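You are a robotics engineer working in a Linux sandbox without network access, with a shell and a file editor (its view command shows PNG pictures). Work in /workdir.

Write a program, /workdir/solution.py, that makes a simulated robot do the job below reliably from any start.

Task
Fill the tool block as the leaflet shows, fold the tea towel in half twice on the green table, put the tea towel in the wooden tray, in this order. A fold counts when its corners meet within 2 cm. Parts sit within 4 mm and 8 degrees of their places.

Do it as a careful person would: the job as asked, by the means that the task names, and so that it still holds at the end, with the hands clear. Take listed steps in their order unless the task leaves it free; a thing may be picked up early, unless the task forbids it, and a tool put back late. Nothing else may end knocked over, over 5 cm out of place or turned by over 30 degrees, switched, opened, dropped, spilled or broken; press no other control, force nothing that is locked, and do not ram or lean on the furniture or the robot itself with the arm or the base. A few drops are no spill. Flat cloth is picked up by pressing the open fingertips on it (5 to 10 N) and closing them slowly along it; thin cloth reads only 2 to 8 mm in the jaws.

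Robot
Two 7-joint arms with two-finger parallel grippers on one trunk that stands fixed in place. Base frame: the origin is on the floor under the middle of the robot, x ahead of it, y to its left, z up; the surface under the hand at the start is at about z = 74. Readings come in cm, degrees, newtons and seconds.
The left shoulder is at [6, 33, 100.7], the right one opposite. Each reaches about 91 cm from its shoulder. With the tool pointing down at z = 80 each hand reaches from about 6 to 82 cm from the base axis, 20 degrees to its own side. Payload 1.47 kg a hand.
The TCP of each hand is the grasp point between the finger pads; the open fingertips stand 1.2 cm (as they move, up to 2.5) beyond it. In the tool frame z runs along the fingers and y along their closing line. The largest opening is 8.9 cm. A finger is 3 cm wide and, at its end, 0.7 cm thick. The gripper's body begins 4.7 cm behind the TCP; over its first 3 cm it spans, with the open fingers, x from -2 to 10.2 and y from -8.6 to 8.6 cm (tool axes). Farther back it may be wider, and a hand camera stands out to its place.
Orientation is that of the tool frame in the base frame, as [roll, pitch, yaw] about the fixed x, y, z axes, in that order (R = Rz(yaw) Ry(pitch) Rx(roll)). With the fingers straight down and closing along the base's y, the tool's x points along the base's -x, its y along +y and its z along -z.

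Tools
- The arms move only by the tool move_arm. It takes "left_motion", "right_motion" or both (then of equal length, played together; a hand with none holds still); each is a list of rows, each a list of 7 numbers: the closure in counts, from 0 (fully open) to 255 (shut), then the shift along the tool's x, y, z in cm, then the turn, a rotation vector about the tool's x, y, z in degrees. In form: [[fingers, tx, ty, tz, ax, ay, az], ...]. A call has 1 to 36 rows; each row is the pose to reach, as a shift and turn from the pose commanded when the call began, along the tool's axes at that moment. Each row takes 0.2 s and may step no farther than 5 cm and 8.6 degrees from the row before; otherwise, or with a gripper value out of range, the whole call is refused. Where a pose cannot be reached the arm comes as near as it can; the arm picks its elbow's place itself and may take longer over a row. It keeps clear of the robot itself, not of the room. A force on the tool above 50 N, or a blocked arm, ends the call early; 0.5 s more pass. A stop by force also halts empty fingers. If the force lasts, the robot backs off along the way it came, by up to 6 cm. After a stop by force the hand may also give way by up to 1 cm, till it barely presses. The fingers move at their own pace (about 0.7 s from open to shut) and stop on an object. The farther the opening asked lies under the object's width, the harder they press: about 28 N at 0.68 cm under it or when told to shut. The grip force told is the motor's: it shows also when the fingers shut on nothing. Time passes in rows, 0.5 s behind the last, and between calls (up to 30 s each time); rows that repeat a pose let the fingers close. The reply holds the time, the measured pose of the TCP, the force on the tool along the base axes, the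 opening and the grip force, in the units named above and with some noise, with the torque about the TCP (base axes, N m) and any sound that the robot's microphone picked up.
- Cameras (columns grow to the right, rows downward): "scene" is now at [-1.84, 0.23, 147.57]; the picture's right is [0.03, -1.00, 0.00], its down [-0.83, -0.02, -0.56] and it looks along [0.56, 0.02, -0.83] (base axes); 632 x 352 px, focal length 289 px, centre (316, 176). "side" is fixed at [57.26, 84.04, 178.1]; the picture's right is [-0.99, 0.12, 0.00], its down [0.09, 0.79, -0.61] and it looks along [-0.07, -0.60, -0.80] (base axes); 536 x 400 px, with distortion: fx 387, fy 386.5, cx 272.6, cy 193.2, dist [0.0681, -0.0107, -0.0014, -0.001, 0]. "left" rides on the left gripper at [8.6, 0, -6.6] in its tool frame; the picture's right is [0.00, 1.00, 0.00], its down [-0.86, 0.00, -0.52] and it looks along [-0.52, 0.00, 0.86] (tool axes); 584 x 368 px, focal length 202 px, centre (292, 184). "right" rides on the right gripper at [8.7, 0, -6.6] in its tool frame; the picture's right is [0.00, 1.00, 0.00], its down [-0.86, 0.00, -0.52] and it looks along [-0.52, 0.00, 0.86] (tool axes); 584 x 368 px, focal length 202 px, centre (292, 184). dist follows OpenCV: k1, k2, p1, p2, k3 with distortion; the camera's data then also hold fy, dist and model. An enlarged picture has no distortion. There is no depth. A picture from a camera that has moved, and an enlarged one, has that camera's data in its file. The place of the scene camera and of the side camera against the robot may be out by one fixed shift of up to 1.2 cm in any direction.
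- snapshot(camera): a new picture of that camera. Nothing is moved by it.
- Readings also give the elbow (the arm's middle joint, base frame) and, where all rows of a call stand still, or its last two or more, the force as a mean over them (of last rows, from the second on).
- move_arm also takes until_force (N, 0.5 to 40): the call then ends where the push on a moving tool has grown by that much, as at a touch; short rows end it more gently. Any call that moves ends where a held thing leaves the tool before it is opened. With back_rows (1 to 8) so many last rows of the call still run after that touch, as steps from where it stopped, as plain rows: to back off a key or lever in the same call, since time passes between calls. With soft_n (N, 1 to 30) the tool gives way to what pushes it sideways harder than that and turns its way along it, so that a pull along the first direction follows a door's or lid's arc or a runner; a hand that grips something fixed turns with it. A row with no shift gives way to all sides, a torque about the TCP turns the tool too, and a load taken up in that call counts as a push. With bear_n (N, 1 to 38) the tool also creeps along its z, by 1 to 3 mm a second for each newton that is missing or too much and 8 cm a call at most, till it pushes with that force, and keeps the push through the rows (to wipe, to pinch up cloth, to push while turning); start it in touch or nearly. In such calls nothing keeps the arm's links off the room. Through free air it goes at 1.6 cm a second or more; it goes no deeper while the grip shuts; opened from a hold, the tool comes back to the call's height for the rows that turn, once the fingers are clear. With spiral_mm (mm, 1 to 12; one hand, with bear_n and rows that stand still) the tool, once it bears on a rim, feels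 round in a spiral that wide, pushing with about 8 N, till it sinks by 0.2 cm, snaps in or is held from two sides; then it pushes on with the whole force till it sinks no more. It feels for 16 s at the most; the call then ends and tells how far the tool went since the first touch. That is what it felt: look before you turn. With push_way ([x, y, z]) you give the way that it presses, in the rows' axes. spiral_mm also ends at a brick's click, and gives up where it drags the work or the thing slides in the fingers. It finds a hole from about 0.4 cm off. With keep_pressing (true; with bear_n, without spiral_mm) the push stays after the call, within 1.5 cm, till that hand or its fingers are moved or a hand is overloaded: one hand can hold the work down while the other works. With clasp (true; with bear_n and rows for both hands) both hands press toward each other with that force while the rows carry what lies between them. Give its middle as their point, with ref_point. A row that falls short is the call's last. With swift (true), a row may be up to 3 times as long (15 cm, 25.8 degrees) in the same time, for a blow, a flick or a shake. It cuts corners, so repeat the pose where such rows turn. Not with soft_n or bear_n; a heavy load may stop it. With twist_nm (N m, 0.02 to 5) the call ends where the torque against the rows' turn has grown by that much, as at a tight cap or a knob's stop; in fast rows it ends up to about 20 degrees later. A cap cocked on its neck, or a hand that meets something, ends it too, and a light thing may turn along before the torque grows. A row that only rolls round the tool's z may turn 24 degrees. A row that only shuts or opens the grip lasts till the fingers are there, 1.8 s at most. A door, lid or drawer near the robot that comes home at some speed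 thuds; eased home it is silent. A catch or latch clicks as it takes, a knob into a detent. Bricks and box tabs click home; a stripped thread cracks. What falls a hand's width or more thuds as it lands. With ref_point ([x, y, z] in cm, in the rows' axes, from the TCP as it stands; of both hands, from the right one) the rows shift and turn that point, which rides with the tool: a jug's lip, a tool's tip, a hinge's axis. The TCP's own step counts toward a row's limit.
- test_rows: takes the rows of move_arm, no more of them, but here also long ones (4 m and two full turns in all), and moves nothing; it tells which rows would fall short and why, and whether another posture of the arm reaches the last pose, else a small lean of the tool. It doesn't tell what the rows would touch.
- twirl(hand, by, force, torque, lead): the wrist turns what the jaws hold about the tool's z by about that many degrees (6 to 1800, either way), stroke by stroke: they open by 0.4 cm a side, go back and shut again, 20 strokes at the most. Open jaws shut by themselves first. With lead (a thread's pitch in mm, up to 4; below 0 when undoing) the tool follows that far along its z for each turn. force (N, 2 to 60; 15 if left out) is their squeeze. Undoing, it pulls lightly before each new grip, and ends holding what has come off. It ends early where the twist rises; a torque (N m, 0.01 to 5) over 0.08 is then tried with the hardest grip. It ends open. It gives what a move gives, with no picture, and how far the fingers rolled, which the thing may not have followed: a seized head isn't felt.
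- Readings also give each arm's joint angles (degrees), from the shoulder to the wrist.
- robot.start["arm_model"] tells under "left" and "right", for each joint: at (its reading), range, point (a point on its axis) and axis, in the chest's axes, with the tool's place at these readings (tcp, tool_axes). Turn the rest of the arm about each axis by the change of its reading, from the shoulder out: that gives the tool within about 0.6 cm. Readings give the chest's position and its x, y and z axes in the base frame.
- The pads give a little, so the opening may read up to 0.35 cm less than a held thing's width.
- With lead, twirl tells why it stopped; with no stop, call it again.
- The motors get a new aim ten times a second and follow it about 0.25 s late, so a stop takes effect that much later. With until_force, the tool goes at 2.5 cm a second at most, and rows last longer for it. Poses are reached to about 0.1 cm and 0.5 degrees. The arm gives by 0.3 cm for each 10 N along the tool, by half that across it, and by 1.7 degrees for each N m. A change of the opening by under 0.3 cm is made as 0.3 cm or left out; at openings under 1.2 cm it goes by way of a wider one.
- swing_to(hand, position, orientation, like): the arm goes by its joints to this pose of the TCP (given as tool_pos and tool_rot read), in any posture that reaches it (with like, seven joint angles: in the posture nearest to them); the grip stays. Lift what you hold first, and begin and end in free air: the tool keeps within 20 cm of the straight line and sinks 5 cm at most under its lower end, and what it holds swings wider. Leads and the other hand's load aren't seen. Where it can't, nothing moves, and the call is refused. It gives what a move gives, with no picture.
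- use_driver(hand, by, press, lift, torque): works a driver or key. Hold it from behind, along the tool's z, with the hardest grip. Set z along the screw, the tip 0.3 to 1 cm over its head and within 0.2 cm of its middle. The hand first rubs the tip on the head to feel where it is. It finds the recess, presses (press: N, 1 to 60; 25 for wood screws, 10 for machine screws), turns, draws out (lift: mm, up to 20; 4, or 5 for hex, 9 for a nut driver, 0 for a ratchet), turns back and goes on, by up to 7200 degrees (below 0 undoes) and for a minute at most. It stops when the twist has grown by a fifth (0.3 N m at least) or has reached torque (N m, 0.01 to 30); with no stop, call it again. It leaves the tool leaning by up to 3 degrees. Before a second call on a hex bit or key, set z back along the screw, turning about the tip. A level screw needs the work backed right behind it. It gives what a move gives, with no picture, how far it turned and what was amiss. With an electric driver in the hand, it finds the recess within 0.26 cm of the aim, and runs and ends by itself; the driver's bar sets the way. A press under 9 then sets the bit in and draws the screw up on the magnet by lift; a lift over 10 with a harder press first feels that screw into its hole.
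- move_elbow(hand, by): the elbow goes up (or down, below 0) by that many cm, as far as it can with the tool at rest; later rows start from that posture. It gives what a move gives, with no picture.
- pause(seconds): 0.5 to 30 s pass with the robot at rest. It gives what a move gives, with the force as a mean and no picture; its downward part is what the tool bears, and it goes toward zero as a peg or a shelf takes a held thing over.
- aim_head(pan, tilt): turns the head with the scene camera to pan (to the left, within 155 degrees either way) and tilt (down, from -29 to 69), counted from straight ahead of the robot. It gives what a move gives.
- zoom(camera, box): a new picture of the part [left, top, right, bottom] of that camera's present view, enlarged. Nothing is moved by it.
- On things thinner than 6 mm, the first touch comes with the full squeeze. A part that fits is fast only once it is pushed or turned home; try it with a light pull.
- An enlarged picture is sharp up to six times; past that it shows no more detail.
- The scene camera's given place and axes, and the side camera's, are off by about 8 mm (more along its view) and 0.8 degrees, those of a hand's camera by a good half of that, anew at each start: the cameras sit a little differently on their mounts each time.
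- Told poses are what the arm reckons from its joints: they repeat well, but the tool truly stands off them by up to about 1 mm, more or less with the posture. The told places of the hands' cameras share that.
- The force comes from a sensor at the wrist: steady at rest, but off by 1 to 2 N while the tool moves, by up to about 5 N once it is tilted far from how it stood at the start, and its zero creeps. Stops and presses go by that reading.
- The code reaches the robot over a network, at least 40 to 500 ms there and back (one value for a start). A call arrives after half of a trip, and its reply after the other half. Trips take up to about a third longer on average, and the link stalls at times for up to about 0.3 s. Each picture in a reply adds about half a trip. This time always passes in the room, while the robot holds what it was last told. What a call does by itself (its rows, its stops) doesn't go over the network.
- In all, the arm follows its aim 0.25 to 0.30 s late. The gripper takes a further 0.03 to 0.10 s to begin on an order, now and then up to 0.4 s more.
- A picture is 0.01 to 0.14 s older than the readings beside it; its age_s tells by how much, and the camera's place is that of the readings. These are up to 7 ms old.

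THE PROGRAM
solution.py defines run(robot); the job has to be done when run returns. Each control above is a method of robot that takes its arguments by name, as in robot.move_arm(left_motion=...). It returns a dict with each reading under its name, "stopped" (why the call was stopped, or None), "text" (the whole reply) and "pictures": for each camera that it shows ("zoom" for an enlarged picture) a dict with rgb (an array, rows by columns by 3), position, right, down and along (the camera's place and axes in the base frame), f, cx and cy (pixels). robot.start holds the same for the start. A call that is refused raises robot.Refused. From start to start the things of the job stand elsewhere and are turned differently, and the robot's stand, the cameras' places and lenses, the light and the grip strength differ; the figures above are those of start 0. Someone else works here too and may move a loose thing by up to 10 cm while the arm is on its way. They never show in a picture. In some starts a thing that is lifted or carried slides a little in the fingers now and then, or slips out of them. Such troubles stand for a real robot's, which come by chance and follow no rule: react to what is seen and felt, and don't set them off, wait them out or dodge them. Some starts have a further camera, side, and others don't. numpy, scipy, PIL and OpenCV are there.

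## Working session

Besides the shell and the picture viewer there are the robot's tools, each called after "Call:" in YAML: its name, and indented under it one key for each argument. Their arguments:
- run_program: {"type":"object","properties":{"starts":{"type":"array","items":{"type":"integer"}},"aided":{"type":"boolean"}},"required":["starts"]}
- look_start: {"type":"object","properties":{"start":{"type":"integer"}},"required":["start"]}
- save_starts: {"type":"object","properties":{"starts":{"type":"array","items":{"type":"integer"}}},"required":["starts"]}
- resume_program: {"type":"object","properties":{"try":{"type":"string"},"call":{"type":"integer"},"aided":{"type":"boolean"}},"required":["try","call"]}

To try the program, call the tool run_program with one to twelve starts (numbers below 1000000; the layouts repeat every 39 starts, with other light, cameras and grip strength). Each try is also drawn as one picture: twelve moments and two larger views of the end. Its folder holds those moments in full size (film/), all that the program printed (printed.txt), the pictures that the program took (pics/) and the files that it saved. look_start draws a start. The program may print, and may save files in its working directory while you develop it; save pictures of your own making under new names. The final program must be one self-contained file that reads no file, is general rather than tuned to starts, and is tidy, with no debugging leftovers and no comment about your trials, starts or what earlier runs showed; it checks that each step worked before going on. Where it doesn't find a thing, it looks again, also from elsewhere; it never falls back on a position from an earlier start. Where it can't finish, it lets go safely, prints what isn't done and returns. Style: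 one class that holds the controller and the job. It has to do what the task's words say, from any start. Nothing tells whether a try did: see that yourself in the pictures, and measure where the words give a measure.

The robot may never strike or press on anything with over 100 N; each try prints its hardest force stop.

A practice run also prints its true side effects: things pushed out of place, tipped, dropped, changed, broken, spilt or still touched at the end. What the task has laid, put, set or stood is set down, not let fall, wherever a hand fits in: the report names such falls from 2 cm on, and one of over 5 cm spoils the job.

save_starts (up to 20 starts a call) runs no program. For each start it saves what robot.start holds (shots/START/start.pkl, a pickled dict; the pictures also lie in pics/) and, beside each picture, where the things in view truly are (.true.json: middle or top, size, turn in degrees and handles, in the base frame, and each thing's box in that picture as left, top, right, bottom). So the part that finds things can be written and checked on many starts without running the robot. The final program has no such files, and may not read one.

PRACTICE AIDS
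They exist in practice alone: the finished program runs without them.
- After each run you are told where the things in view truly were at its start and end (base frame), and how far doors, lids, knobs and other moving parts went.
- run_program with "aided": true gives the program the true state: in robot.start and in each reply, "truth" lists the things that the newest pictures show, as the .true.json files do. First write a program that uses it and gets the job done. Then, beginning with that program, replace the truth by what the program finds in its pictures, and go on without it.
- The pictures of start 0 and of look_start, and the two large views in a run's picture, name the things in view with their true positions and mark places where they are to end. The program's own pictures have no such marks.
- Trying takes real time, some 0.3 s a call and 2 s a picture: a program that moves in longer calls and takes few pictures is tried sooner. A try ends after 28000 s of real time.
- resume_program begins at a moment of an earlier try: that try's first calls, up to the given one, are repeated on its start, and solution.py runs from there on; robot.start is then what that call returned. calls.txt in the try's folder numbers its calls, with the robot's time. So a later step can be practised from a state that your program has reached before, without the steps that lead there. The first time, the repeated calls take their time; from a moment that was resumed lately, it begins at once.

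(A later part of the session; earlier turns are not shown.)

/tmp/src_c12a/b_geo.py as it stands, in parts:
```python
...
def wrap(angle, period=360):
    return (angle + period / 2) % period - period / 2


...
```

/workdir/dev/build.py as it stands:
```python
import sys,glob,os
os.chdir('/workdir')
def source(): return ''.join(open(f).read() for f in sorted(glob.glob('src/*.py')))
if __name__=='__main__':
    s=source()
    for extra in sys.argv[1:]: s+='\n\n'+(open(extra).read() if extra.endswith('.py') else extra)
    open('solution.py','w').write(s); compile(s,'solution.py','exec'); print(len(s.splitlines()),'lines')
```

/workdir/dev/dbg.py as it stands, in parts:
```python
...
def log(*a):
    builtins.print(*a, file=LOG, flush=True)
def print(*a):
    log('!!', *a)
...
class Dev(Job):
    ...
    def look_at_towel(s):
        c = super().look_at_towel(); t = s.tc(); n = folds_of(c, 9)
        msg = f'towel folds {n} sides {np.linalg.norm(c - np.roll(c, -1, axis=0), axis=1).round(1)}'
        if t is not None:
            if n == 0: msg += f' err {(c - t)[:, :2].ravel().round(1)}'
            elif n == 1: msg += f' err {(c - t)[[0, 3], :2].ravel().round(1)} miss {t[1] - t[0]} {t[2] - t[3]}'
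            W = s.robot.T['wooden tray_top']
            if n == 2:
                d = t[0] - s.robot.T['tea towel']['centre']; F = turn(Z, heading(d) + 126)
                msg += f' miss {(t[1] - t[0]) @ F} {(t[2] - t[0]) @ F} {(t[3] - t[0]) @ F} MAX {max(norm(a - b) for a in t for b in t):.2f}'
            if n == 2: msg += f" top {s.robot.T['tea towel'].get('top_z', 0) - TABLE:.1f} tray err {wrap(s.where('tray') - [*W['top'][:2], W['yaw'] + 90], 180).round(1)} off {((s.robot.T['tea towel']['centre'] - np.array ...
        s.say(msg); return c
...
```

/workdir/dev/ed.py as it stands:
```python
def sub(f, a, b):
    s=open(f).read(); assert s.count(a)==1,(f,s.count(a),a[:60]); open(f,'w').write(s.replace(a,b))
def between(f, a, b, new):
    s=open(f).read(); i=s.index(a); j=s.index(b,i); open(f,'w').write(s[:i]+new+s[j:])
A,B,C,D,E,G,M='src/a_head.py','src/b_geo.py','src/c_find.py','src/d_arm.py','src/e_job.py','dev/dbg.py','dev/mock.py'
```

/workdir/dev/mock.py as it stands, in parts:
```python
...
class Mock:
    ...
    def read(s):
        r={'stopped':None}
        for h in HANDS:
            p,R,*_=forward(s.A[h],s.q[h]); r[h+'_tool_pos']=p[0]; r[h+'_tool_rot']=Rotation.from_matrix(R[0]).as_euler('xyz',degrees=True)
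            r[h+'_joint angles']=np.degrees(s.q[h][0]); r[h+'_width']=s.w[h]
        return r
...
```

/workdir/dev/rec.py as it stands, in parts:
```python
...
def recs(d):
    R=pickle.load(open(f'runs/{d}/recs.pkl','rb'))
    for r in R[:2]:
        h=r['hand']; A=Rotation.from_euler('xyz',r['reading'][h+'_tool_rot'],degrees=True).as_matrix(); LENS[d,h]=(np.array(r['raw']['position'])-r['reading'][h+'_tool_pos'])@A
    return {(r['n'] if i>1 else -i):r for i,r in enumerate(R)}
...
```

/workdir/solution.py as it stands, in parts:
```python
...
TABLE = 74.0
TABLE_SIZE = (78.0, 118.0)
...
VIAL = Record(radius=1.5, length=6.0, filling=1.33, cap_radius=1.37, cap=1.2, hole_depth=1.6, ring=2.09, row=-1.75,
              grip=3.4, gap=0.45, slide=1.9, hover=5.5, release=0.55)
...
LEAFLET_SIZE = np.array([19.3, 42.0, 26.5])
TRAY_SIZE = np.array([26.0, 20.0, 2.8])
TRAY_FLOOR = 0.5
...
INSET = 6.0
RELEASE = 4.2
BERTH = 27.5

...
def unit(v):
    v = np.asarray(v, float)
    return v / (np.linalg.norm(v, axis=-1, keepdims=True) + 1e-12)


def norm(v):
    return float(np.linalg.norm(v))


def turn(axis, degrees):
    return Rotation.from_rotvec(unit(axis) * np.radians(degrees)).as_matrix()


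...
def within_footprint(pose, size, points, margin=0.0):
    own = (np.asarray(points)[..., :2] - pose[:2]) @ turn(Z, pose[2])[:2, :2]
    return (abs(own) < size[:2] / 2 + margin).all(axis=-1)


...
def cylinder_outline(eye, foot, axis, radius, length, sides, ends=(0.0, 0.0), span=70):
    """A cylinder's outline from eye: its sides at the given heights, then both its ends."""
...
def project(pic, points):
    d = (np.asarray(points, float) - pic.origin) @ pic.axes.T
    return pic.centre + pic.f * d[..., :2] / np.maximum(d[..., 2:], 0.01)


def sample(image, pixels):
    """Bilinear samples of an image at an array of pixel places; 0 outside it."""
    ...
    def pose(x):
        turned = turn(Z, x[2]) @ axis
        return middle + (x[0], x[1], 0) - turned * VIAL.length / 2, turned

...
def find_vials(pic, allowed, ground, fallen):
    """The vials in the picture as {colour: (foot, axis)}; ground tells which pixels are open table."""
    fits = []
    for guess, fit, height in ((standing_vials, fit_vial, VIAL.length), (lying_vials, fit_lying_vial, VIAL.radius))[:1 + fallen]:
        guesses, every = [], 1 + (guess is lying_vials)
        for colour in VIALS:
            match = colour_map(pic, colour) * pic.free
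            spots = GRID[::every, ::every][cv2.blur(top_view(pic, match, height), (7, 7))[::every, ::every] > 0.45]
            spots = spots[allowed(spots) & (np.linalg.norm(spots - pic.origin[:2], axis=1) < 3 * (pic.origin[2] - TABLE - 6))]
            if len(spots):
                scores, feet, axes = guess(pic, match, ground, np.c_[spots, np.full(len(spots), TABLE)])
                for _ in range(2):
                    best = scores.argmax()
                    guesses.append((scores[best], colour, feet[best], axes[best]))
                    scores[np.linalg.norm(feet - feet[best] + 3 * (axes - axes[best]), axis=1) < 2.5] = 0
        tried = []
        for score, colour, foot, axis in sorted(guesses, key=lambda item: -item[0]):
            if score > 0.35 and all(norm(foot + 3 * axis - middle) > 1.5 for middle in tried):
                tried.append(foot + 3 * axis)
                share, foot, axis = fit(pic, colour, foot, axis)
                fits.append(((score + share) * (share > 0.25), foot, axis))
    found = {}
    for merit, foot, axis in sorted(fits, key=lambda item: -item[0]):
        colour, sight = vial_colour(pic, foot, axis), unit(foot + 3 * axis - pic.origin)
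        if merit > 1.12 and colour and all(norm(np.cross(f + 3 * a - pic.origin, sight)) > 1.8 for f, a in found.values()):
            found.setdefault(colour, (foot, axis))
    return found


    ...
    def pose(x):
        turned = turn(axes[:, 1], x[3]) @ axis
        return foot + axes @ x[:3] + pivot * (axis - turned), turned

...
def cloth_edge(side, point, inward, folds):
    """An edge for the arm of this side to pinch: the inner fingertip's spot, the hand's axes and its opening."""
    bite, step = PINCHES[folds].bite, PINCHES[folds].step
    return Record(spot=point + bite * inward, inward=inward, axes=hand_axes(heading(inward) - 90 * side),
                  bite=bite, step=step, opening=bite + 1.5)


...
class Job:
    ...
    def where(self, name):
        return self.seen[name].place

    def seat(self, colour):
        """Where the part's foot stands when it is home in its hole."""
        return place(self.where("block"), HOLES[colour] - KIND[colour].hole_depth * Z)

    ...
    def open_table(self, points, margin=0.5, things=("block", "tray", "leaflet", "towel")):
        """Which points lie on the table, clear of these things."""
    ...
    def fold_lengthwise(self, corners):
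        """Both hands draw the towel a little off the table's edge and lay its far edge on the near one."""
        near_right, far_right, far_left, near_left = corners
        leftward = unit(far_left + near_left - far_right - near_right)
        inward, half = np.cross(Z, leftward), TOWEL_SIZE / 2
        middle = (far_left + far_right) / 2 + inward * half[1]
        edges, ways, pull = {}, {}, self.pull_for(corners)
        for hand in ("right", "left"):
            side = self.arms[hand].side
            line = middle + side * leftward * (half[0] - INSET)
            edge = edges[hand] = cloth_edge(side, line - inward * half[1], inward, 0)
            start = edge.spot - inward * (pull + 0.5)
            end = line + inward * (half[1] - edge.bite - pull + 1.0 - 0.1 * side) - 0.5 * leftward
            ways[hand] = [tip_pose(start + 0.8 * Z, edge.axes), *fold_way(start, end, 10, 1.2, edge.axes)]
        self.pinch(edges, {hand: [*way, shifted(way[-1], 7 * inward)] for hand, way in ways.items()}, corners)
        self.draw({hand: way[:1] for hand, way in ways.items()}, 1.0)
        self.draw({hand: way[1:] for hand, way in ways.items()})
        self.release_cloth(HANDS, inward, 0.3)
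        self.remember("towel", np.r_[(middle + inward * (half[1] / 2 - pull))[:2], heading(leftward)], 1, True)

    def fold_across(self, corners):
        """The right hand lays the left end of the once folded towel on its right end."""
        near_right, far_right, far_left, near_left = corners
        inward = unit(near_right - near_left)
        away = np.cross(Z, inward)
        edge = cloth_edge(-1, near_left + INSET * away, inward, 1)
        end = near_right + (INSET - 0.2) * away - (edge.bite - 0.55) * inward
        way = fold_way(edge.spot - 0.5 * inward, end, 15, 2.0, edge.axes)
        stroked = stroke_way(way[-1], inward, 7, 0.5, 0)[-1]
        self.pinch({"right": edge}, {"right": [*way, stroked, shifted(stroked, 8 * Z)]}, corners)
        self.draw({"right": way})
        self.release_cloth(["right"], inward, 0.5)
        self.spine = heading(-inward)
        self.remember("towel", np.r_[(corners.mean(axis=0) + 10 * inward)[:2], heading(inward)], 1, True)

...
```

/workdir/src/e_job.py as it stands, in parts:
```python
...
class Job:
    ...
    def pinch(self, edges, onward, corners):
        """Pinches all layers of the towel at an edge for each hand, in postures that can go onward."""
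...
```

```bash
cd /workdir && for d in runs/071_*; do echo "== $d"; grep -h -e 'folds [12]' -e 'pinch' -e "don't rest" $d/log.txt | sed -E 's/sides \[[^]]*\]//; s/err \[[^]]*\]//g; s/ tray.*//; s/ +/ /g; s/\[ /[/g; s/ \]/]/g; s/ p[0-9]+ t[0-9]+\]/]/; s/([ \[-])0\./\1./g; s/towel folds//' | tr '\n' '|' | cut -c1-900; echo; done
```

```text
== runs/071_start27302
[297] pinch [] [.25, .29]|[306]  1 miss [. .4 .8] [-.6 -.3 .3]|[308] pinch [] [5.47]|[311]  1 miss [. .4 .8] [-.6 -.3 .3]|[318] pinch [] [.72]|[325]  2 miss [-.1 .4 .1] [-1.09 -.71 .3] [-.29 -1. 1.2] MAX 1.79 top 2.4|[337]  2 miss [-.16 .42 .1] [-1.17 -.7 .3] [-.38 -.87 1.2] MAX 1.71 top 2.4|[348]  2 miss [-.16 .42 .1] [-1.17 -.7 .3] [-.38 -.87 1.2] MAX 1.71 top 2.4|[353] pinch [] [.8]|[361]  2 miss [-. .2 .2] [-.4 -.01 .3] [.19 .3 1.2] MAX 1.25 top 2.8|[372]  2 miss [. .2 .2] [-.4 -.1 .3] [.2 .3 1.2] MAX 1.25 top 2.8|

== runs/071_start27307
[268] pinch [] [.24, .24]|[277]  1 miss [. .3 .5] [-.7 -.3 .3]|[282] pinch [] [.72]|[289]  2 miss [-.01 .3 .2] [-.76 -1.03 .3] [.04 -1.2 1.4] MAX 1.92 top 2.4|[301]  2 miss [.12 .29 .2] [-.66 -.96 .3] [.15 -.91 1.5] MAX 1.77 top 2.3|[312]  2 miss [.12 .29 .2] [-.66 -.96 .3] [.15 -.91 1.5] MAX 1.77 top 2.3|[317] pinch [] [.79]|[325]  2 miss [.09 .11 .2] [-.19 -.11 .3] [.39 .23 1.3] MAX 1.37 top 2.7|[336]  2 miss [.17 .1 .2] [-.13 -.18 .3] [.35 .2 1.3] MAX 1.36 top 2.7|

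== runs/071_start27309
[239] pinch [] [.24, .24]|[248]  1 miss [.2 .4 .8] [-.7 -.3 .5]|[253] pinch [] [.72]|[260]  2 miss [.09 .4 .2] [-.58 -.82 .4] [-.1 -.1 1.2] MAX 1.40 top 2.2|[272]  2 miss [.03 .4 .2] [-.65 -.76 .4] [-.2 .01 1.2] MAX 1.36 top 2.2|[285]  2 miss [.03 .4 .2] [-.65 -.76 .4] [-.2 .01 1.2] MAX 1.36 top 2.2|[290] pinch [] [.8]|[298]  2 miss [.2 .1 .2] [.4 -.09 .3] [.99 .62 1.2] MAX 1.67 top 3.2|[309]  2 miss [.16 .15 .2] [.41 -.05 .3] [.91 .73 1.2] MAX 1.67 top 3.2|

== runs/071_start27312
[247] pinch [] [.23, .23]|[256]  1 miss [.3 .4 .7] [-1.1 -.4 .5]|[261] pinch [] [.65]|[268]  2 miss [.18 .31 .1] [-1.34 -1.08 .] [.09 -1.6 1.1] MAX 2.16 top 2.4|[280]  2 miss [.14 .39 .1] [-1.41 -1.07 .] [-.05 -1.5 1.] MAX 2.13 top 2.4|[291]  2 miss [.14 .39 .1] [-1.41 -1.07 .] [-.05 -1.5 1.] MAX 2.13 top 2.4|[295] pinch [] [4.84]|!! Trying again: the fingertips don't rest on the towel.|[300]  2 miss [.14 .39 .1] [-1.42 -1.06 .] [-.3 -.97 1.2] MAX 2.13 top 2.2|[304] pinch [] [4.81]|!! Trying again: the fingertips don't rest on the towel.|[309]  2 miss [.14 .39 .1] [-1.42 -1.06 .] [-.3 -.97 1.3] MAX 2.13 top 2.2|[322]  2 miss [.12 .39 .1] [-1.45 -1.03 .] [-.35 -.98 1.3] MAX 2.12 top 2.2|[329] pinch [] [.76]|[337]  2 miss [.28 .32 .2] [-1.38 -.38 .] [-.73 .46 1.2] MAX 1.81 top 2.7|[348]  2 miss [.24 .27 .2] [-1.37 -.4 .] [-.75 .42 1.1] MAX 1.76 top 2.7|

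== runs/071_start27316
[274] pinch [] [.24, .24]|[283]  1 miss [.2 .3 .7] [-.6 -.3 .2]|[290] pinch [] [.68]|[297]  2 miss [.09 .3 .1] [-1.15 -1.15 .1] [.07 -1.6 1.] MAX 2.10 top 2.4|[309]  2 miss [.12 .29 .1] [-1.08 -1.13 .1] [. -1.4 1.1] MAX 1.97 top 2.3|[320]  2 miss [.12 .29 .1] [-1.08 -1.13 .1] [. -1.4 1.1] MAX 1.97 top 2.3|[325] pinch [] [.76]|[333]  2 miss [.19 .12 .2] [-.38 -.33 .3] [.41 -.07 1.2] MAX 1.27 top 3.0|[344]  2 miss [.19 .07 .2] [-.4 -.36 .3] [.38 -.18 1.2] MAX 1.27 top 2.9|

== runs/071_start27318
[264] pinch [] [.24, .24]|[273]  1 miss [.2 .4 .8] [-.5 -.2 .4]|[278] pinch [] [.72]|[285]  2 miss [.07 .41 .2] [-.8 -1.17 .] [-.41 -1.04 1.2] MAX 1.82 top 2.3|[297]  2 miss [.12 .39 .2] [-.67 -1.16 .] [-.46 -.87 1.3] MAX 1.77 top 2.3|[308]  2 miss [.12 .39 .2] [-.67 -1.16 .] [-.46 -.87 1.3] MAX 1.77 top 2.3|[313] pinch [] [.68]|[321]  2 miss [.23 .69 .1] [-.74 -.87 .1] [-.72 -.37 1.2] MAX 1.84 top 3.2|[332]  2 miss [.26 .66 .1] [-.72 -.86 .] [-.6 -.37 1.2] MAX 1.81 top 3.2|

== runs/071_start27322
[245] pinch [] [.53, .23]|[254]  1 miss [.3 .2 .7] [-1.1 -.5 .4]|[261] pinch [] [.71]|[268]  2 miss [.28 .23 .2] [-.91 -1.08 .3] [.35 -1.68 .9] MAX 2.03 top 2.5|[280]  2 miss [.21 .19 .2] [-.96 -1.05 .3] [.31 -1.62 .9] MAX 1.94 top 2.5|[291]  2 miss [.21 .19 .2] [-.96 -1.05 .3] [.31 -1.62 .9] MAX 1.94 top 2.5|[295] pinch [] [4.77]|!! Trying again: the fingertips don't rest on the towel.|[300]  2 miss [.21 .19 .2] [-.96 -1.05 .3] [.31 -1.62 .9] MAX 1.94 top 2.5|[313]  2 miss [.2 .2 .2] [-.99 -1.01 .3] [.31 -1.6 .9] MAX 1.93 top 2.5|[318] pinch [] [.71]|[326]  2 miss [.2 .11 .2] [-.29 -.21 .3] [.81 -.37 .9] MAX 1.27 top 2.7|[337]  2 miss [.28 .12 .2] [-.24 -.21 .3] [.79 -.32 .8] MAX 1.17 top 2.7|

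== runs/071_start27325
[288] pinch [] [.23, .29]|[297]  1 miss [. .5 .6] [-.7 -.3 .4]|[302] pinch [] [.75]|[309]  2 miss [.09 .5 .2] [-.79 -.81 .3] [-.3 .1 1.3] MAX 1.58 top 2.5|[320]  2 miss [-.05 .51 .2] [-.89 -.81 .3] [-.48 .25 1.3] MAX 1.57 top 2.2|[333]  2 miss [-.05 .51 .2] [-.89 -.81 .3] [-.48 .25 1.3] MAX 1.57 top 2.2|[338] pinch [] [.67]|[346]  2 miss [.19 .21 .2] [-.2 -.01 .3] [.24 1.11 1.1] MAX 1.58 top 3.2|[357]  2 miss [.25 .26 .2] [-.1 .02 .3] [.33 1.16 1.1] MAX 1.63 top 3.2|

== runs/071_start27326
[238] pinch [] [.27, .24]|[247]  1 miss [.4 .3 .8] [-.7 -.4 .3]|[252] pinch [] [.8]|[259]  2 miss [.19 .21 .1] [-1.14 -1.07 .1] [-.1 -1.61 .6] MAX 1.91 top 3.5|[273]  2 miss [.33 .27 .1] [-1. -1.01 .2] [.05 -1.51 .8] MAX 1.93 top 3.2|[286]  2 miss [.33 .27 .1] [-1. -1.01 .2] [.05 -1.51 .8] MAX 1.93 top 3.2|[291] pinch [] [1.16]|[299]  2 miss [.29 .12 .2] [-.27 -.42 .3] [.73 -.45 .9] MAX 1.24 top 3.5|[310]  2 miss [.41 .04 .2] [-.15 -.48 .3] [.8 -.46 .9] MAX 1.29 top 3.6|

== runs/071_start27330
[233] pinch [] [.24, .24]|[242]  1 miss [.1 .5 .9] [-.4 -.1 .6]|[247] pinch [] [.73]|[254]  2 miss [-.01 .4 .2] [-.87 -1.03 .2] [-.59 -.22 1.] MAX 1.66 top 2.5|[266]  2 miss [.03 .5 .2] [-.77 -1.05 .2] [-.61 -.06 1.1] MAX 1.75 top 2.3|[277]  2 miss [.03 .5 .2] [-.77 -1.05 .2] [-.61 -.06 1.1] MAX 1.75 top 2.3|[282] pinch [] [.73]|[290]  2 miss [.15 .42 .1] [-.85 -.5 .3] [-.88 .6 1.] MAX 1.46 top 2.8|[301]  2 miss [.15 .33 .2] [-.73 -.52 .3] [-.88 .47 1.] MAX 1.41 top 2.8|

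== runs/071_start27331
[265] pinch [] [.25, .25]|[274]  1 miss [.1 .5 .5] [-.3 -.2 .3]|[279] pinch [] [.73]|[286]  2 miss [.02 .5 .2] [-.44 -.88 .3] [-.3 .11 1.3] MAX 1.46 top 2.4|[298]  2 miss [.02 .5 .2] [-.64 -.87 .3] [-.49 .22 1.2] MAX 1.53 top 2.4|[311]  2 miss [.02 .5 .2] [-.64 -.87 .3] [-.49 .22 1.2] MAX 1.53 top 2.4|[316] pinch [] [.76]|[324]  2 miss [.17 .41 .2] [-.34 .58 .3] [-.3 1.38 1.] MAX 1.73 top 2.8|[337]  2 miss [.08 .41 .2] [-.33 .58 .3] [-.38 1.38 1.] MAX 1.75 top 2.8|

== runs/071_start27337
[236] pinch [] [.24, .24]|[245]  1 miss [.3 .3 .8] [-.5 -.3 .3]|[250] pinch [] [.68]|[257]  2 miss [.28 .31 .2] [-.96 -.75 .3] [-.7 .06 1.1] MAX 1.64 top 2.2|[269]  2 miss [.24 .38 .2] [-.96 -.61 .3] [-.87 .38 1.2] MAX 1.56 top 2.1|[280]  2 miss [.24 .38 .2] [-.96 -.61 .3] [-.87 .38 1.2] MAX 1.56 top 2.1|[285] pinch [] [.68]|[293]  2 miss [.29 .11 .2] [-.61 .17 .3] [-.44 .78 1.1] MAX 1.42 top 2.7|[304]  2 miss [.36 .18 .2] [-.63 .13 .3] [-.4 .81 1.1] MAX 1.42 top 2.7|
```

```bash
cd /workdir && cat > /tmp/r1.py <<'E'
exec(open('dev/rec.py').read())
import glob
for d in sorted(glob.glob('runs/071_*')):
    d=d[5:]; R=recs(d); L=open(f'runs/{d}/log.txt').read()
    import re
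    ns=[int(m) for m in re.findall(r'\[(\d+) p\d+ t\d+\]  pinch',L)]
    for n in ns[-3:]:
        k=max(k for k in R if k<n); r=R[k]; T=r['truth']; W=T['wooden tray_top']
        if abs(wrap(W['yaw'],180))>15: continue
        c=np.array(T['tea towel']['corners']); ys=np.sort(c[:,1])
        p=r['reading']['right_tool_pos']
        print(d,k,n,'tray',W['top'][:2],W['yaw'],'end',round(W['top'][1]+13,1),'spine',ys[:2],'tcp',p,'gap tcp',round(p[1]-W['top'][1]-13,1),re.search(rf'\[{n} p\d+ t\d+\]  pinch(.*)',L)[1])
E
python /tmp/r1.py; sed -n '/^def hand_pieces/,/^def /p' src/b_geo.py;  sed -n '/^def fingertip/,/^def /p' src/b_geo.py
```

```text
071_start27302 350 353 tray [59.3, -47.7] 180.0 end -34.7 spine [-31.4 -30. ] tcp [60.48, -30.57, 84.45] gap tcp 4.1  [] [0.8]
071_start27307 314 317 tray [44.0, -34.2] 180.0 end -21.2 spine [-18.3 -16.8] tcp [46.01, -17.51, 84.55] gap tcp 3.7  [] [0.79]
071_start27309 287 290 tray [53.5, -39.4] 180.0 end -26.4 spine [-22.  -21.6] tcp [55.49, -22.01, 84.55] gap tcp 4.4  [] [0.8]
071_start27312 293 295 tray [51.2, -50.9] 180.0 end -37.9 spine [-35.3 -33.6] tcp [52.76, -34.55, 84.53] gap tcp 3.4  [] [4.84]
071_start27312 302 304 tray [51.4, -51.1] 180.0 end -38.1 spine [-35.6 -33.9] tcp [52.7, -34.92, 84.51] gap tcp 3.2  [] [4.81]
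071_start27312 326 329 tray [51.5, -48.7] -180.0 end -35.7 spine [-31.6 -30.7] tcp [51.79, -31.15, 84.51] gap tcp 4.6  [] [0.76]
071_start27316 322 325 tray [60.8, -45.5] 179.0 end -32.5 spine [-29.2 -27.7] tcp [62.45, -28.51, 84.52] gap tcp 4.0  [] [0.76]
071_start27318 310 313 tray [52.7, -34.1] 180.0 end -21.1 spine [-16.9 -15.8] tcp [53.07, -16.3, 84.56] gap tcp 4.8  [] [0.68]
071_start27322 293 295 tray [62.3, -49.9] -179.0 end -36.9 spine [-34.4 -32.9] tcp [64.03, -33.86, 84.49] gap tcp 3.0  [] [4.77]
071_start27322 315 318 tray [62.5, -47.6] -178.0 end -34.6 spine [-30.3 -29.6] tcp [62.4, -30.02, 84.46] gap tcp 4.6  [] [0.71]
071_start27325 335 338 tray [54.3, -36.1] 180.0 end -23.1 spine [-18.  -17.3] tcp [55.33, -17.7, 84.61] gap tcp 5.4  [] [0.67]
071_start27326 288 291 tray [41.3, -55.7] 180.0 end -42.7 spine [-38.7 -38. ] tcp [43.2, -38.75, 84.6] gap tcp 4.0  [] [1.16]
071_start27330 279 282 tray [46.2, -33.6] 180.0 end -20.6 spine [-17.2 -16.3] tcp [47.9, -16.95, 84.52] gap tcp 3.7  [] [0.73]
071_start27331 313 316 tray [49.7, -47.0] 178.0 end -34.0 spine [-29.  -28.8] tcp [50.68, -28.8, 84.49] gap tcp 5.2  [] [0.76]
071_start27337 282 285 tray [44.2, -40.6] 179.0 end -27.6 spine [-23.3 -22.7] tcp [45.58, -23.12, 84.56] gap tcp 4.5  [] [0.68]
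def hand_pieces(width):
    """Points on the hand's convex pieces, in its own frame; the last three are its camera."""
    t, w = fingertip(width), width / 2
    wide, bend = 5.5 + 0.35 * width, t - 7 - 0.11 * width
    finger = [((-1.55, 1.55, w, w + 0.7, t), (-1.6, 1.6, w, w + 0.7, t - 4.3)),
              ((-1.0, 1.0, w + 0.7, w + 1.3, t - 0.9), (-1.0, 1.0, w + 0.7, w + 1.3, t - 4.3)),
              ((-1.5, 1.5, w + 0.5, w + 1.7, t - 3.7), (-1.5, 1.5, w + 0.5, w + 2.0, t - 5.1)),
              ((-1.5, 1.5, w + 0.5, w + 2.0, t - 5.1), (-1.5, 1.5, 1.3, 2.7, -7.6)),
              ((-0.7, 0.7, w + 0.8, w + 2.0, t - 4.1), (-0.7, 0.7, wide - 1.8, wide, bend)),
              ((-0.7, 0.7, wide - 1.8, wide, bend), (-0.7, 0.7, 3.0, 5.2, -9.0))]
    shapes = [[(x0, x1, side * y0, side * y1, z) for x0, x1, y0, y1, z in piece]
              for side in (-1, 1) for piece in finger]
    shapes += [((-2.4, 2.4, -5.2, 5.2, -4.7), (-3.7, 3.7, -5.0, 5.0, -15.0)),
               ((-3.8, 3.8, -5.3, 5.3, -15.0), (-3.8, 3.8, -5.3, 5.3, -18.0)),
               ((9.0, 10.2, -1.5, 1.5, -6.1), (7.2, 11.2, -1.5, 1.5, -8.0)),
               ((7.2, 11.2, -1.5, 1.5, -8.0), (8.2, 9.4, -1.5, 1.5, -10.1)),
               ((7.6, 9.2, -0.6, 0.6, -8.6), (2.8, 4.4, -0.6, 0.6, -12.3))]
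    pieces = []
    for ends in shapes:
        corners = np.array([[[(x, y, e[4]) for x in e[:2]] for y in e[2:4]] for e in ends])
        counts = [int(np.linalg.norm(np.diff(corners, axis=k), axis=-1).max() / 0.9) + 2 for k in range(3)]
        points = ndimage.zoom(corners, [n / 2 for n in counts] + [1], order=1, mode="nearest")
        shell = np.ones(counts, bool)
        shell[1:-1, 1:-1, 1:-1] = False
        pieces.append(points[shell])
    return pieces


def finger_outline(width):
def fingertip(width):
    """How far the fingertips stand beyond the TCP at this opening."""
    return np.sqrt(5.5 ** 2 - (np.clip(width, 0, FULL_OPENING) / 2 - 0.85) ** 2) - 3.02


@lru_cache(maxsize=None)
def hand_pieces(width):
```

```bash
cd /workdir && cat > /tmp/e1.py <<'E'
exec(open('dev/ed.py').read())
sub(A,'BERTH = 27.5','BERTH = 28.5')
sub(E,'- pull + 1.0 - 0.1 * side) - 0.5 * leftward','- pull + 0.95 - 0.15 * side) - (0.65 - 0.15 * side) * leftward')
sub(E,'(INSET - 0.2) * away - (edge.bite - 0.55) * inward','(INSET - 0.1) * away - (edge.bite - 0.4) * inward')
E
python /tmp/e1.py && python dev/build.py && awk 'length>120{print FILENAME":"FNR": "length}' solution.py | wc -l; awk 'length>120{print FNR": "length}' solution.py | tr '\n' ' '; python -m pyflakes solution.py 2>&1 | head; cat src/z_tail.py; cat > dev/unused.py <<'E'
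import ast,re,collections
s=open('solution.py').read(); t=ast.parse(s)
names=[n.name for n in ast.walk(t) if isinstance(n,ast.FunctionDef)]+[x.id for n in t.body if isinstance(n,ast.Assign) for tt in n.targets for x in ast.walk(tt) if isinstance(x,ast.Name)]
names+=[a.asname or a.name for n in t.body if isinstance(n,(ast.Import,ast.ImportFrom)) for a in n.names]
print([n for n in names if len(re.findall(r'\b'+n+r'\b',s))<2])
for f in ast.walk(t):
    if isinstance(f,ast.FunctionDef):
        st=collections.Counter(); 
        for n in ast.walk(f):
            if isinstance(n,ast.Name): st[n.id,type(n.ctx).__name__]+=1
        for (k,c) in list(st):
            if c=='Store' and not st[k,'Load'] and k!='_': print('unused local',f.name,k)
        for a in f.args.args:
            if a.arg!='self' and not st[a.arg,'Load']: print('unused arg',f.name,a.arg)
E
python dev/unused.py
```

```text
2089 lines
15
645: 121 688: 135 689: 143 745: 129 750: 126 766: 123 797: 130 925: 132 1027: 121 1282: 121 1413: 124 1539: 121 1606: 123 1721: 122 2012: 123 
python3.13: No module named pyflakes


def run(robot):
    Job(robot).run()
['__init__']
unused local find_leaflet width
unused local fold_across far_right
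unused local fold_across far_left
```

```bash
cd /workdir && awk 'length>120{print FNR": "$0}' solution.py; sed -n '/^def find_leaflet/,/^def search_block/p' src/c_find.py
```

```text
645:             middle, left, right = (sample(pic.log, project(pic, line + k * np.cross(Z, axis))) for k in (0, -0.55, 0.55))
688:     body = [(x * s, y, z * s) for s in (-1, 1) for x, y, z in ((0.5, 0, 0), (2.4, -1.1, 0), (2.4, 1.1, 0), (2.3, 0, 1), (2.7, 0, 1.2))]
689:     around = [(x * s, y, z * s) for s in (-1, 1) for x, y, z in ((0, 2 * s, 0), (2.4, -1.65, 0), (2.4, 1.65, 0), (3.2, 0, 1.4), (3.6, 0, 1.4))]
745:     for guess, fit, height in ((standing_vials, fit_vial, VIAL.length), (lying_vials, fit_lying_vial, VIAL.radius))[:1 + fallen]:
750:             spots = spots[allowed(spots) & (np.linalg.norm(spots - pic.origin[:2], axis=1) < 3 * (pic.origin[2] - TABLE - 6))]
766:         if merit > 1.12 and colour and all(norm(np.cross(f + 3 * a - pic.origin, sight)) > 1.8 for f, a in found.values()):
797:     cap = cylinder_outline(eye, foot + axis * (VIAL.length - VIAL.cap), axis, VIAL.cap_radius, VIAL.cap, (0.3, 0.6, 0.9), span=85)
925:     groups = [np.vstack([pieces[k] for k in group]) for group in ((0, 1, 2, 6, 7, 8), (3, 4, 5, 9, 10, 11), (12, 13), (14, 15, 16))]
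1027:     """The pose of the twice folded towel, with its x toward the second fold, which faces about spine; and its length."""
1282:         """Brings the arm, high above the table, into a posture that suits the goal, if need be by way of a plain one."""
1413:                 good &= abs(points[..., axis] - self.where(name) - TABLE_SIZE[axis] / 2) < TABLE_SIZE[axis] / 2 - margin + 2
1539:         good = self.open_table(spots, 3.5) & (reach > 28) & (reach < 69) & (spots[:, 1] > -10) & (way > 4) & (room > 3.5)
1606:         due.sort(key=lambda colour: norm(self.where(colour)[0] - self.seat("yellow")) + 100 * (self.failures[colour] // 2))
1721:         """Lowers the load into its hole, feeling round for it on the rim; tells whether it stands on the hole's floor."""
2012:         edge = cloth_edge(1, middle + Z * TRAY_FLOOR * within_footprint(tray, TRAY_SIZE, middle), turn(Z, pose[2]) @ -X, 2)
def find_leaflet(pic, near_edge):
    """The pose of the leaflet, which stands like a roof, by the rim of its front."""
    depth, width, height = LEAFLET_SIZE

    def front(y, up):
        return -depth / 2 * (1 - up / height), y, up

    across, ups = np.linspace(-20, 20, 13), np.linspace(1.5, 11, 6)
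    inner = [front(y, 0.5) for y in across] + [front(s * 20.6, z) for s in (-1, 1) for z in ups]
    outer = [(-depth / 2 - 0.7, y, 0) for y in across] + [front(s * 21.6, z) for s in (-1, 1) for z in ups]
    stages = ((22, 34, 30), (1.2, 1.5, 4), 0.8), ((1.6, 2.4, 5), (0.2, 0.3, 0.7), 0.2)
    pose, score = match_rim(pic, "paper", [inner], [outer], (near_edge + 54, 22, 0), stages)
    face = project(pic, place(pose, [front(y, z) for y in across for z in (2, 5, 8, 11)]))
    seen = sample(pic.free, face) > 0.99
    if seen.sum() < 15 or sample(colour_map(pic, "green"), face)[seen].mean() > 0.15:
        return None, 0
    return (pose, score) if score > 0.3 else (None, 0)


def search_block(pic, allowed):
```

```bash
cd /workdir && cat > /tmp/e1.py <<'E'
exec(open('dev/ed.py').read())
sub(C,'''            middle, left, right = (sample(pic.log, project(pic, line + k * np.cross(Z, axis))) for k in (0, -0.55, 0.55))
''','''            across = 0.55 * np.cross(Z, axis)
            middle, left, right = (sample(pic.log, project(pic, line + k * across)) for k in (0, -1, 1))
''')
sub(C,'''    body = [(x * s, y, z * s) for s in (-1, 1) for x, y, z in ((0.5, 0, 0), (2.4, -1.1, 0), (2.4, 1.1, 0), (2.3, 0, 1), (2.7, 0, 1.2))]
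    around = [(x * s, y, z * s) for s in (-1, 1) for x, y, z in ((0, 2 * s, 0), (2.4, -1.65, 0), (2.4, 1.65, 0), (3.2, 0, 1.4), (3.6, 0, 1.4))]
''','''    body = np.array([(0.5, 0, 0), (2.4, -1.1, 0), (2.4, 1.1, 0), (2.3, 0, 1), (2.7, 0, 1.2)])
    around = np.array([(0, 2, 0), (2.4, -1.65, 0), (2.4, 1.65, 0), (3.2, 0, 1.4), (3.6, 0, 1.4)])
    body, around = np.vstack([body, -body]), np.vstack([around, -around])
''')
sub(C,'''    fits = []
    for guess, fit, height in ((standing_vials, fit_vial, VIAL.length), (lying_vials, fit_lying_vial, VIAL.radius))[:1 + fallen]:
''','''    fits, reach = [], 3 * (pic.origin[2] - TABLE - VIAL.length)
    stances = [(standing_vials, fit_vial, VIAL.length), (lying_vials, fit_lying_vial, VIAL.radius)]
    for guess, fit, height in stances[:1 + fallen]:
''')
sub(C,'axis=1) < 3 * (pic.origin[2] - TABLE - 6))]','axis=1) < reach)]')
sub(C,'''        if merit > 1.12 and colour and all(norm(np.cross(f + 3 * a - pic.origin, sight)) > 1.8 for f, a in found.values()):
''','''        apart = all(norm(np.cross(f + 3 * a - pic.origin, sight)) > 1.8 for f, a in found.values())
        if merit > 1.12 and colour and apart:
''')
sub(C,'''    cap = cylinder_outline(eye, foot + axis * (VIAL.length - VIAL.cap), axis, VIAL.cap_radius, VIAL.cap, (0.3, 0.6, 0.9), span=85)
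''','''    neck = foot + axis * (VIAL.length - VIAL.cap)
    cap = cylinder_outline(eye, neck, axis, VIAL.cap_radius, VIAL.cap, (0.3, 0.6, 0.9), span=85)
''')
sub(C,'    depth, width, height = LEAFLET_SIZE\n\n    def front','    depth, _, height = LEAFLET_SIZE\n\n    def front')
sub(D,'''    groups = [np.vstack([pieces[k] for k in group]) for group in ((0, 1, 2, 6, 7, 8), (3, 4, 5, 9, 10, 11), (12, 13), (14, 15, 16))]
''','''    groups = [np.vstack([pieces[k] for k in group])
              for group in ((0, 1, 2, 6, 7, 8), (3, 4, 5, 9, 10, 11), (12, 13), (14, 15, 16))]
''')
sub(D,'"""The pose of the twice folded towel, with its x toward the second fold, which faces about spine; and its length."""','"""The twice folded towel\'s pose, with its x toward the second fold (which faces about spine), and its length."""')
sub(E,'"""Brings the arm, high above the table, into a posture that suits the goal, if need be by way of a plain one."""','"""Brings the arm, high above the table, into a posture that suits the goal, if need be by a plain one."""')
sub(E,'''                good &= abs(points[..., axis] - self.where(name) - TABLE_SIZE[axis] / 2) < TABLE_SIZE[axis] / 2 - margin + 2
''','''                half = TABLE_SIZE[axis] / 2
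                good &= abs(points[..., axis] - self.where(name) - half) < half - margin + 2
''')
sub(E,'''        good = self.open_table(spots, 3.5) & (reach > 28) & (reach < 69) & (spots[:, 1] > -10) & (way > 4) & (room > 3.5)
''','''        good = self.open_table(spots, 3.5) & (room > 3.5) & (way > 4)
        good &= (reach > 28) & (reach < 69) & (spots[:, 1] > -10)
''')
sub(E,'''        due.sort(key=lambda colour: norm(self.where(colour)[0] - self.seat("yellow")) + 100 * (self.failures[colour] // 2))
''','''        due.sort(key=lambda colour: (self.failures[colour] // 2, norm(self.where(colour)[0] - self.seat("yellow"))))
''')
sub(E,'"""Lowers the load into its hole, feeling round for it on the rim; tells whether it stands on the hole\'s floor."""','"""Lowers the load into its hole, feeling round for it on the rim; tells whether it got to the floor."""')
sub(E,'''        edge = cloth_edge(1, middle + Z * TRAY_FLOOR * within_footprint(tray, TRAY_SIZE, middle), turn(Z, pose[2]) @ -X, 2)
''','''        middle[2] += TRAY_FLOOR * within_footprint(tray, TRAY_SIZE, middle)
        edge = cloth_edge(1, middle, turn(Z, pose[2]) @ -X, 2)
''')
sub(E,'''        near_right, far_right, far_left, near_left = corners
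        inward = unit(near_right - near_left)''','''        near_right, _, _, near_left = corners
        inward = unit(near_right - near_left)''')
E
python /tmp/e1.py && python dev/build.py && awk 'length>120{print FNR": "$0}' solution.py; python dev/unused.py; python -c "import ast;ast.parse(open('solution.py').read())"
```

```text
2098 lines
['__init__']
```

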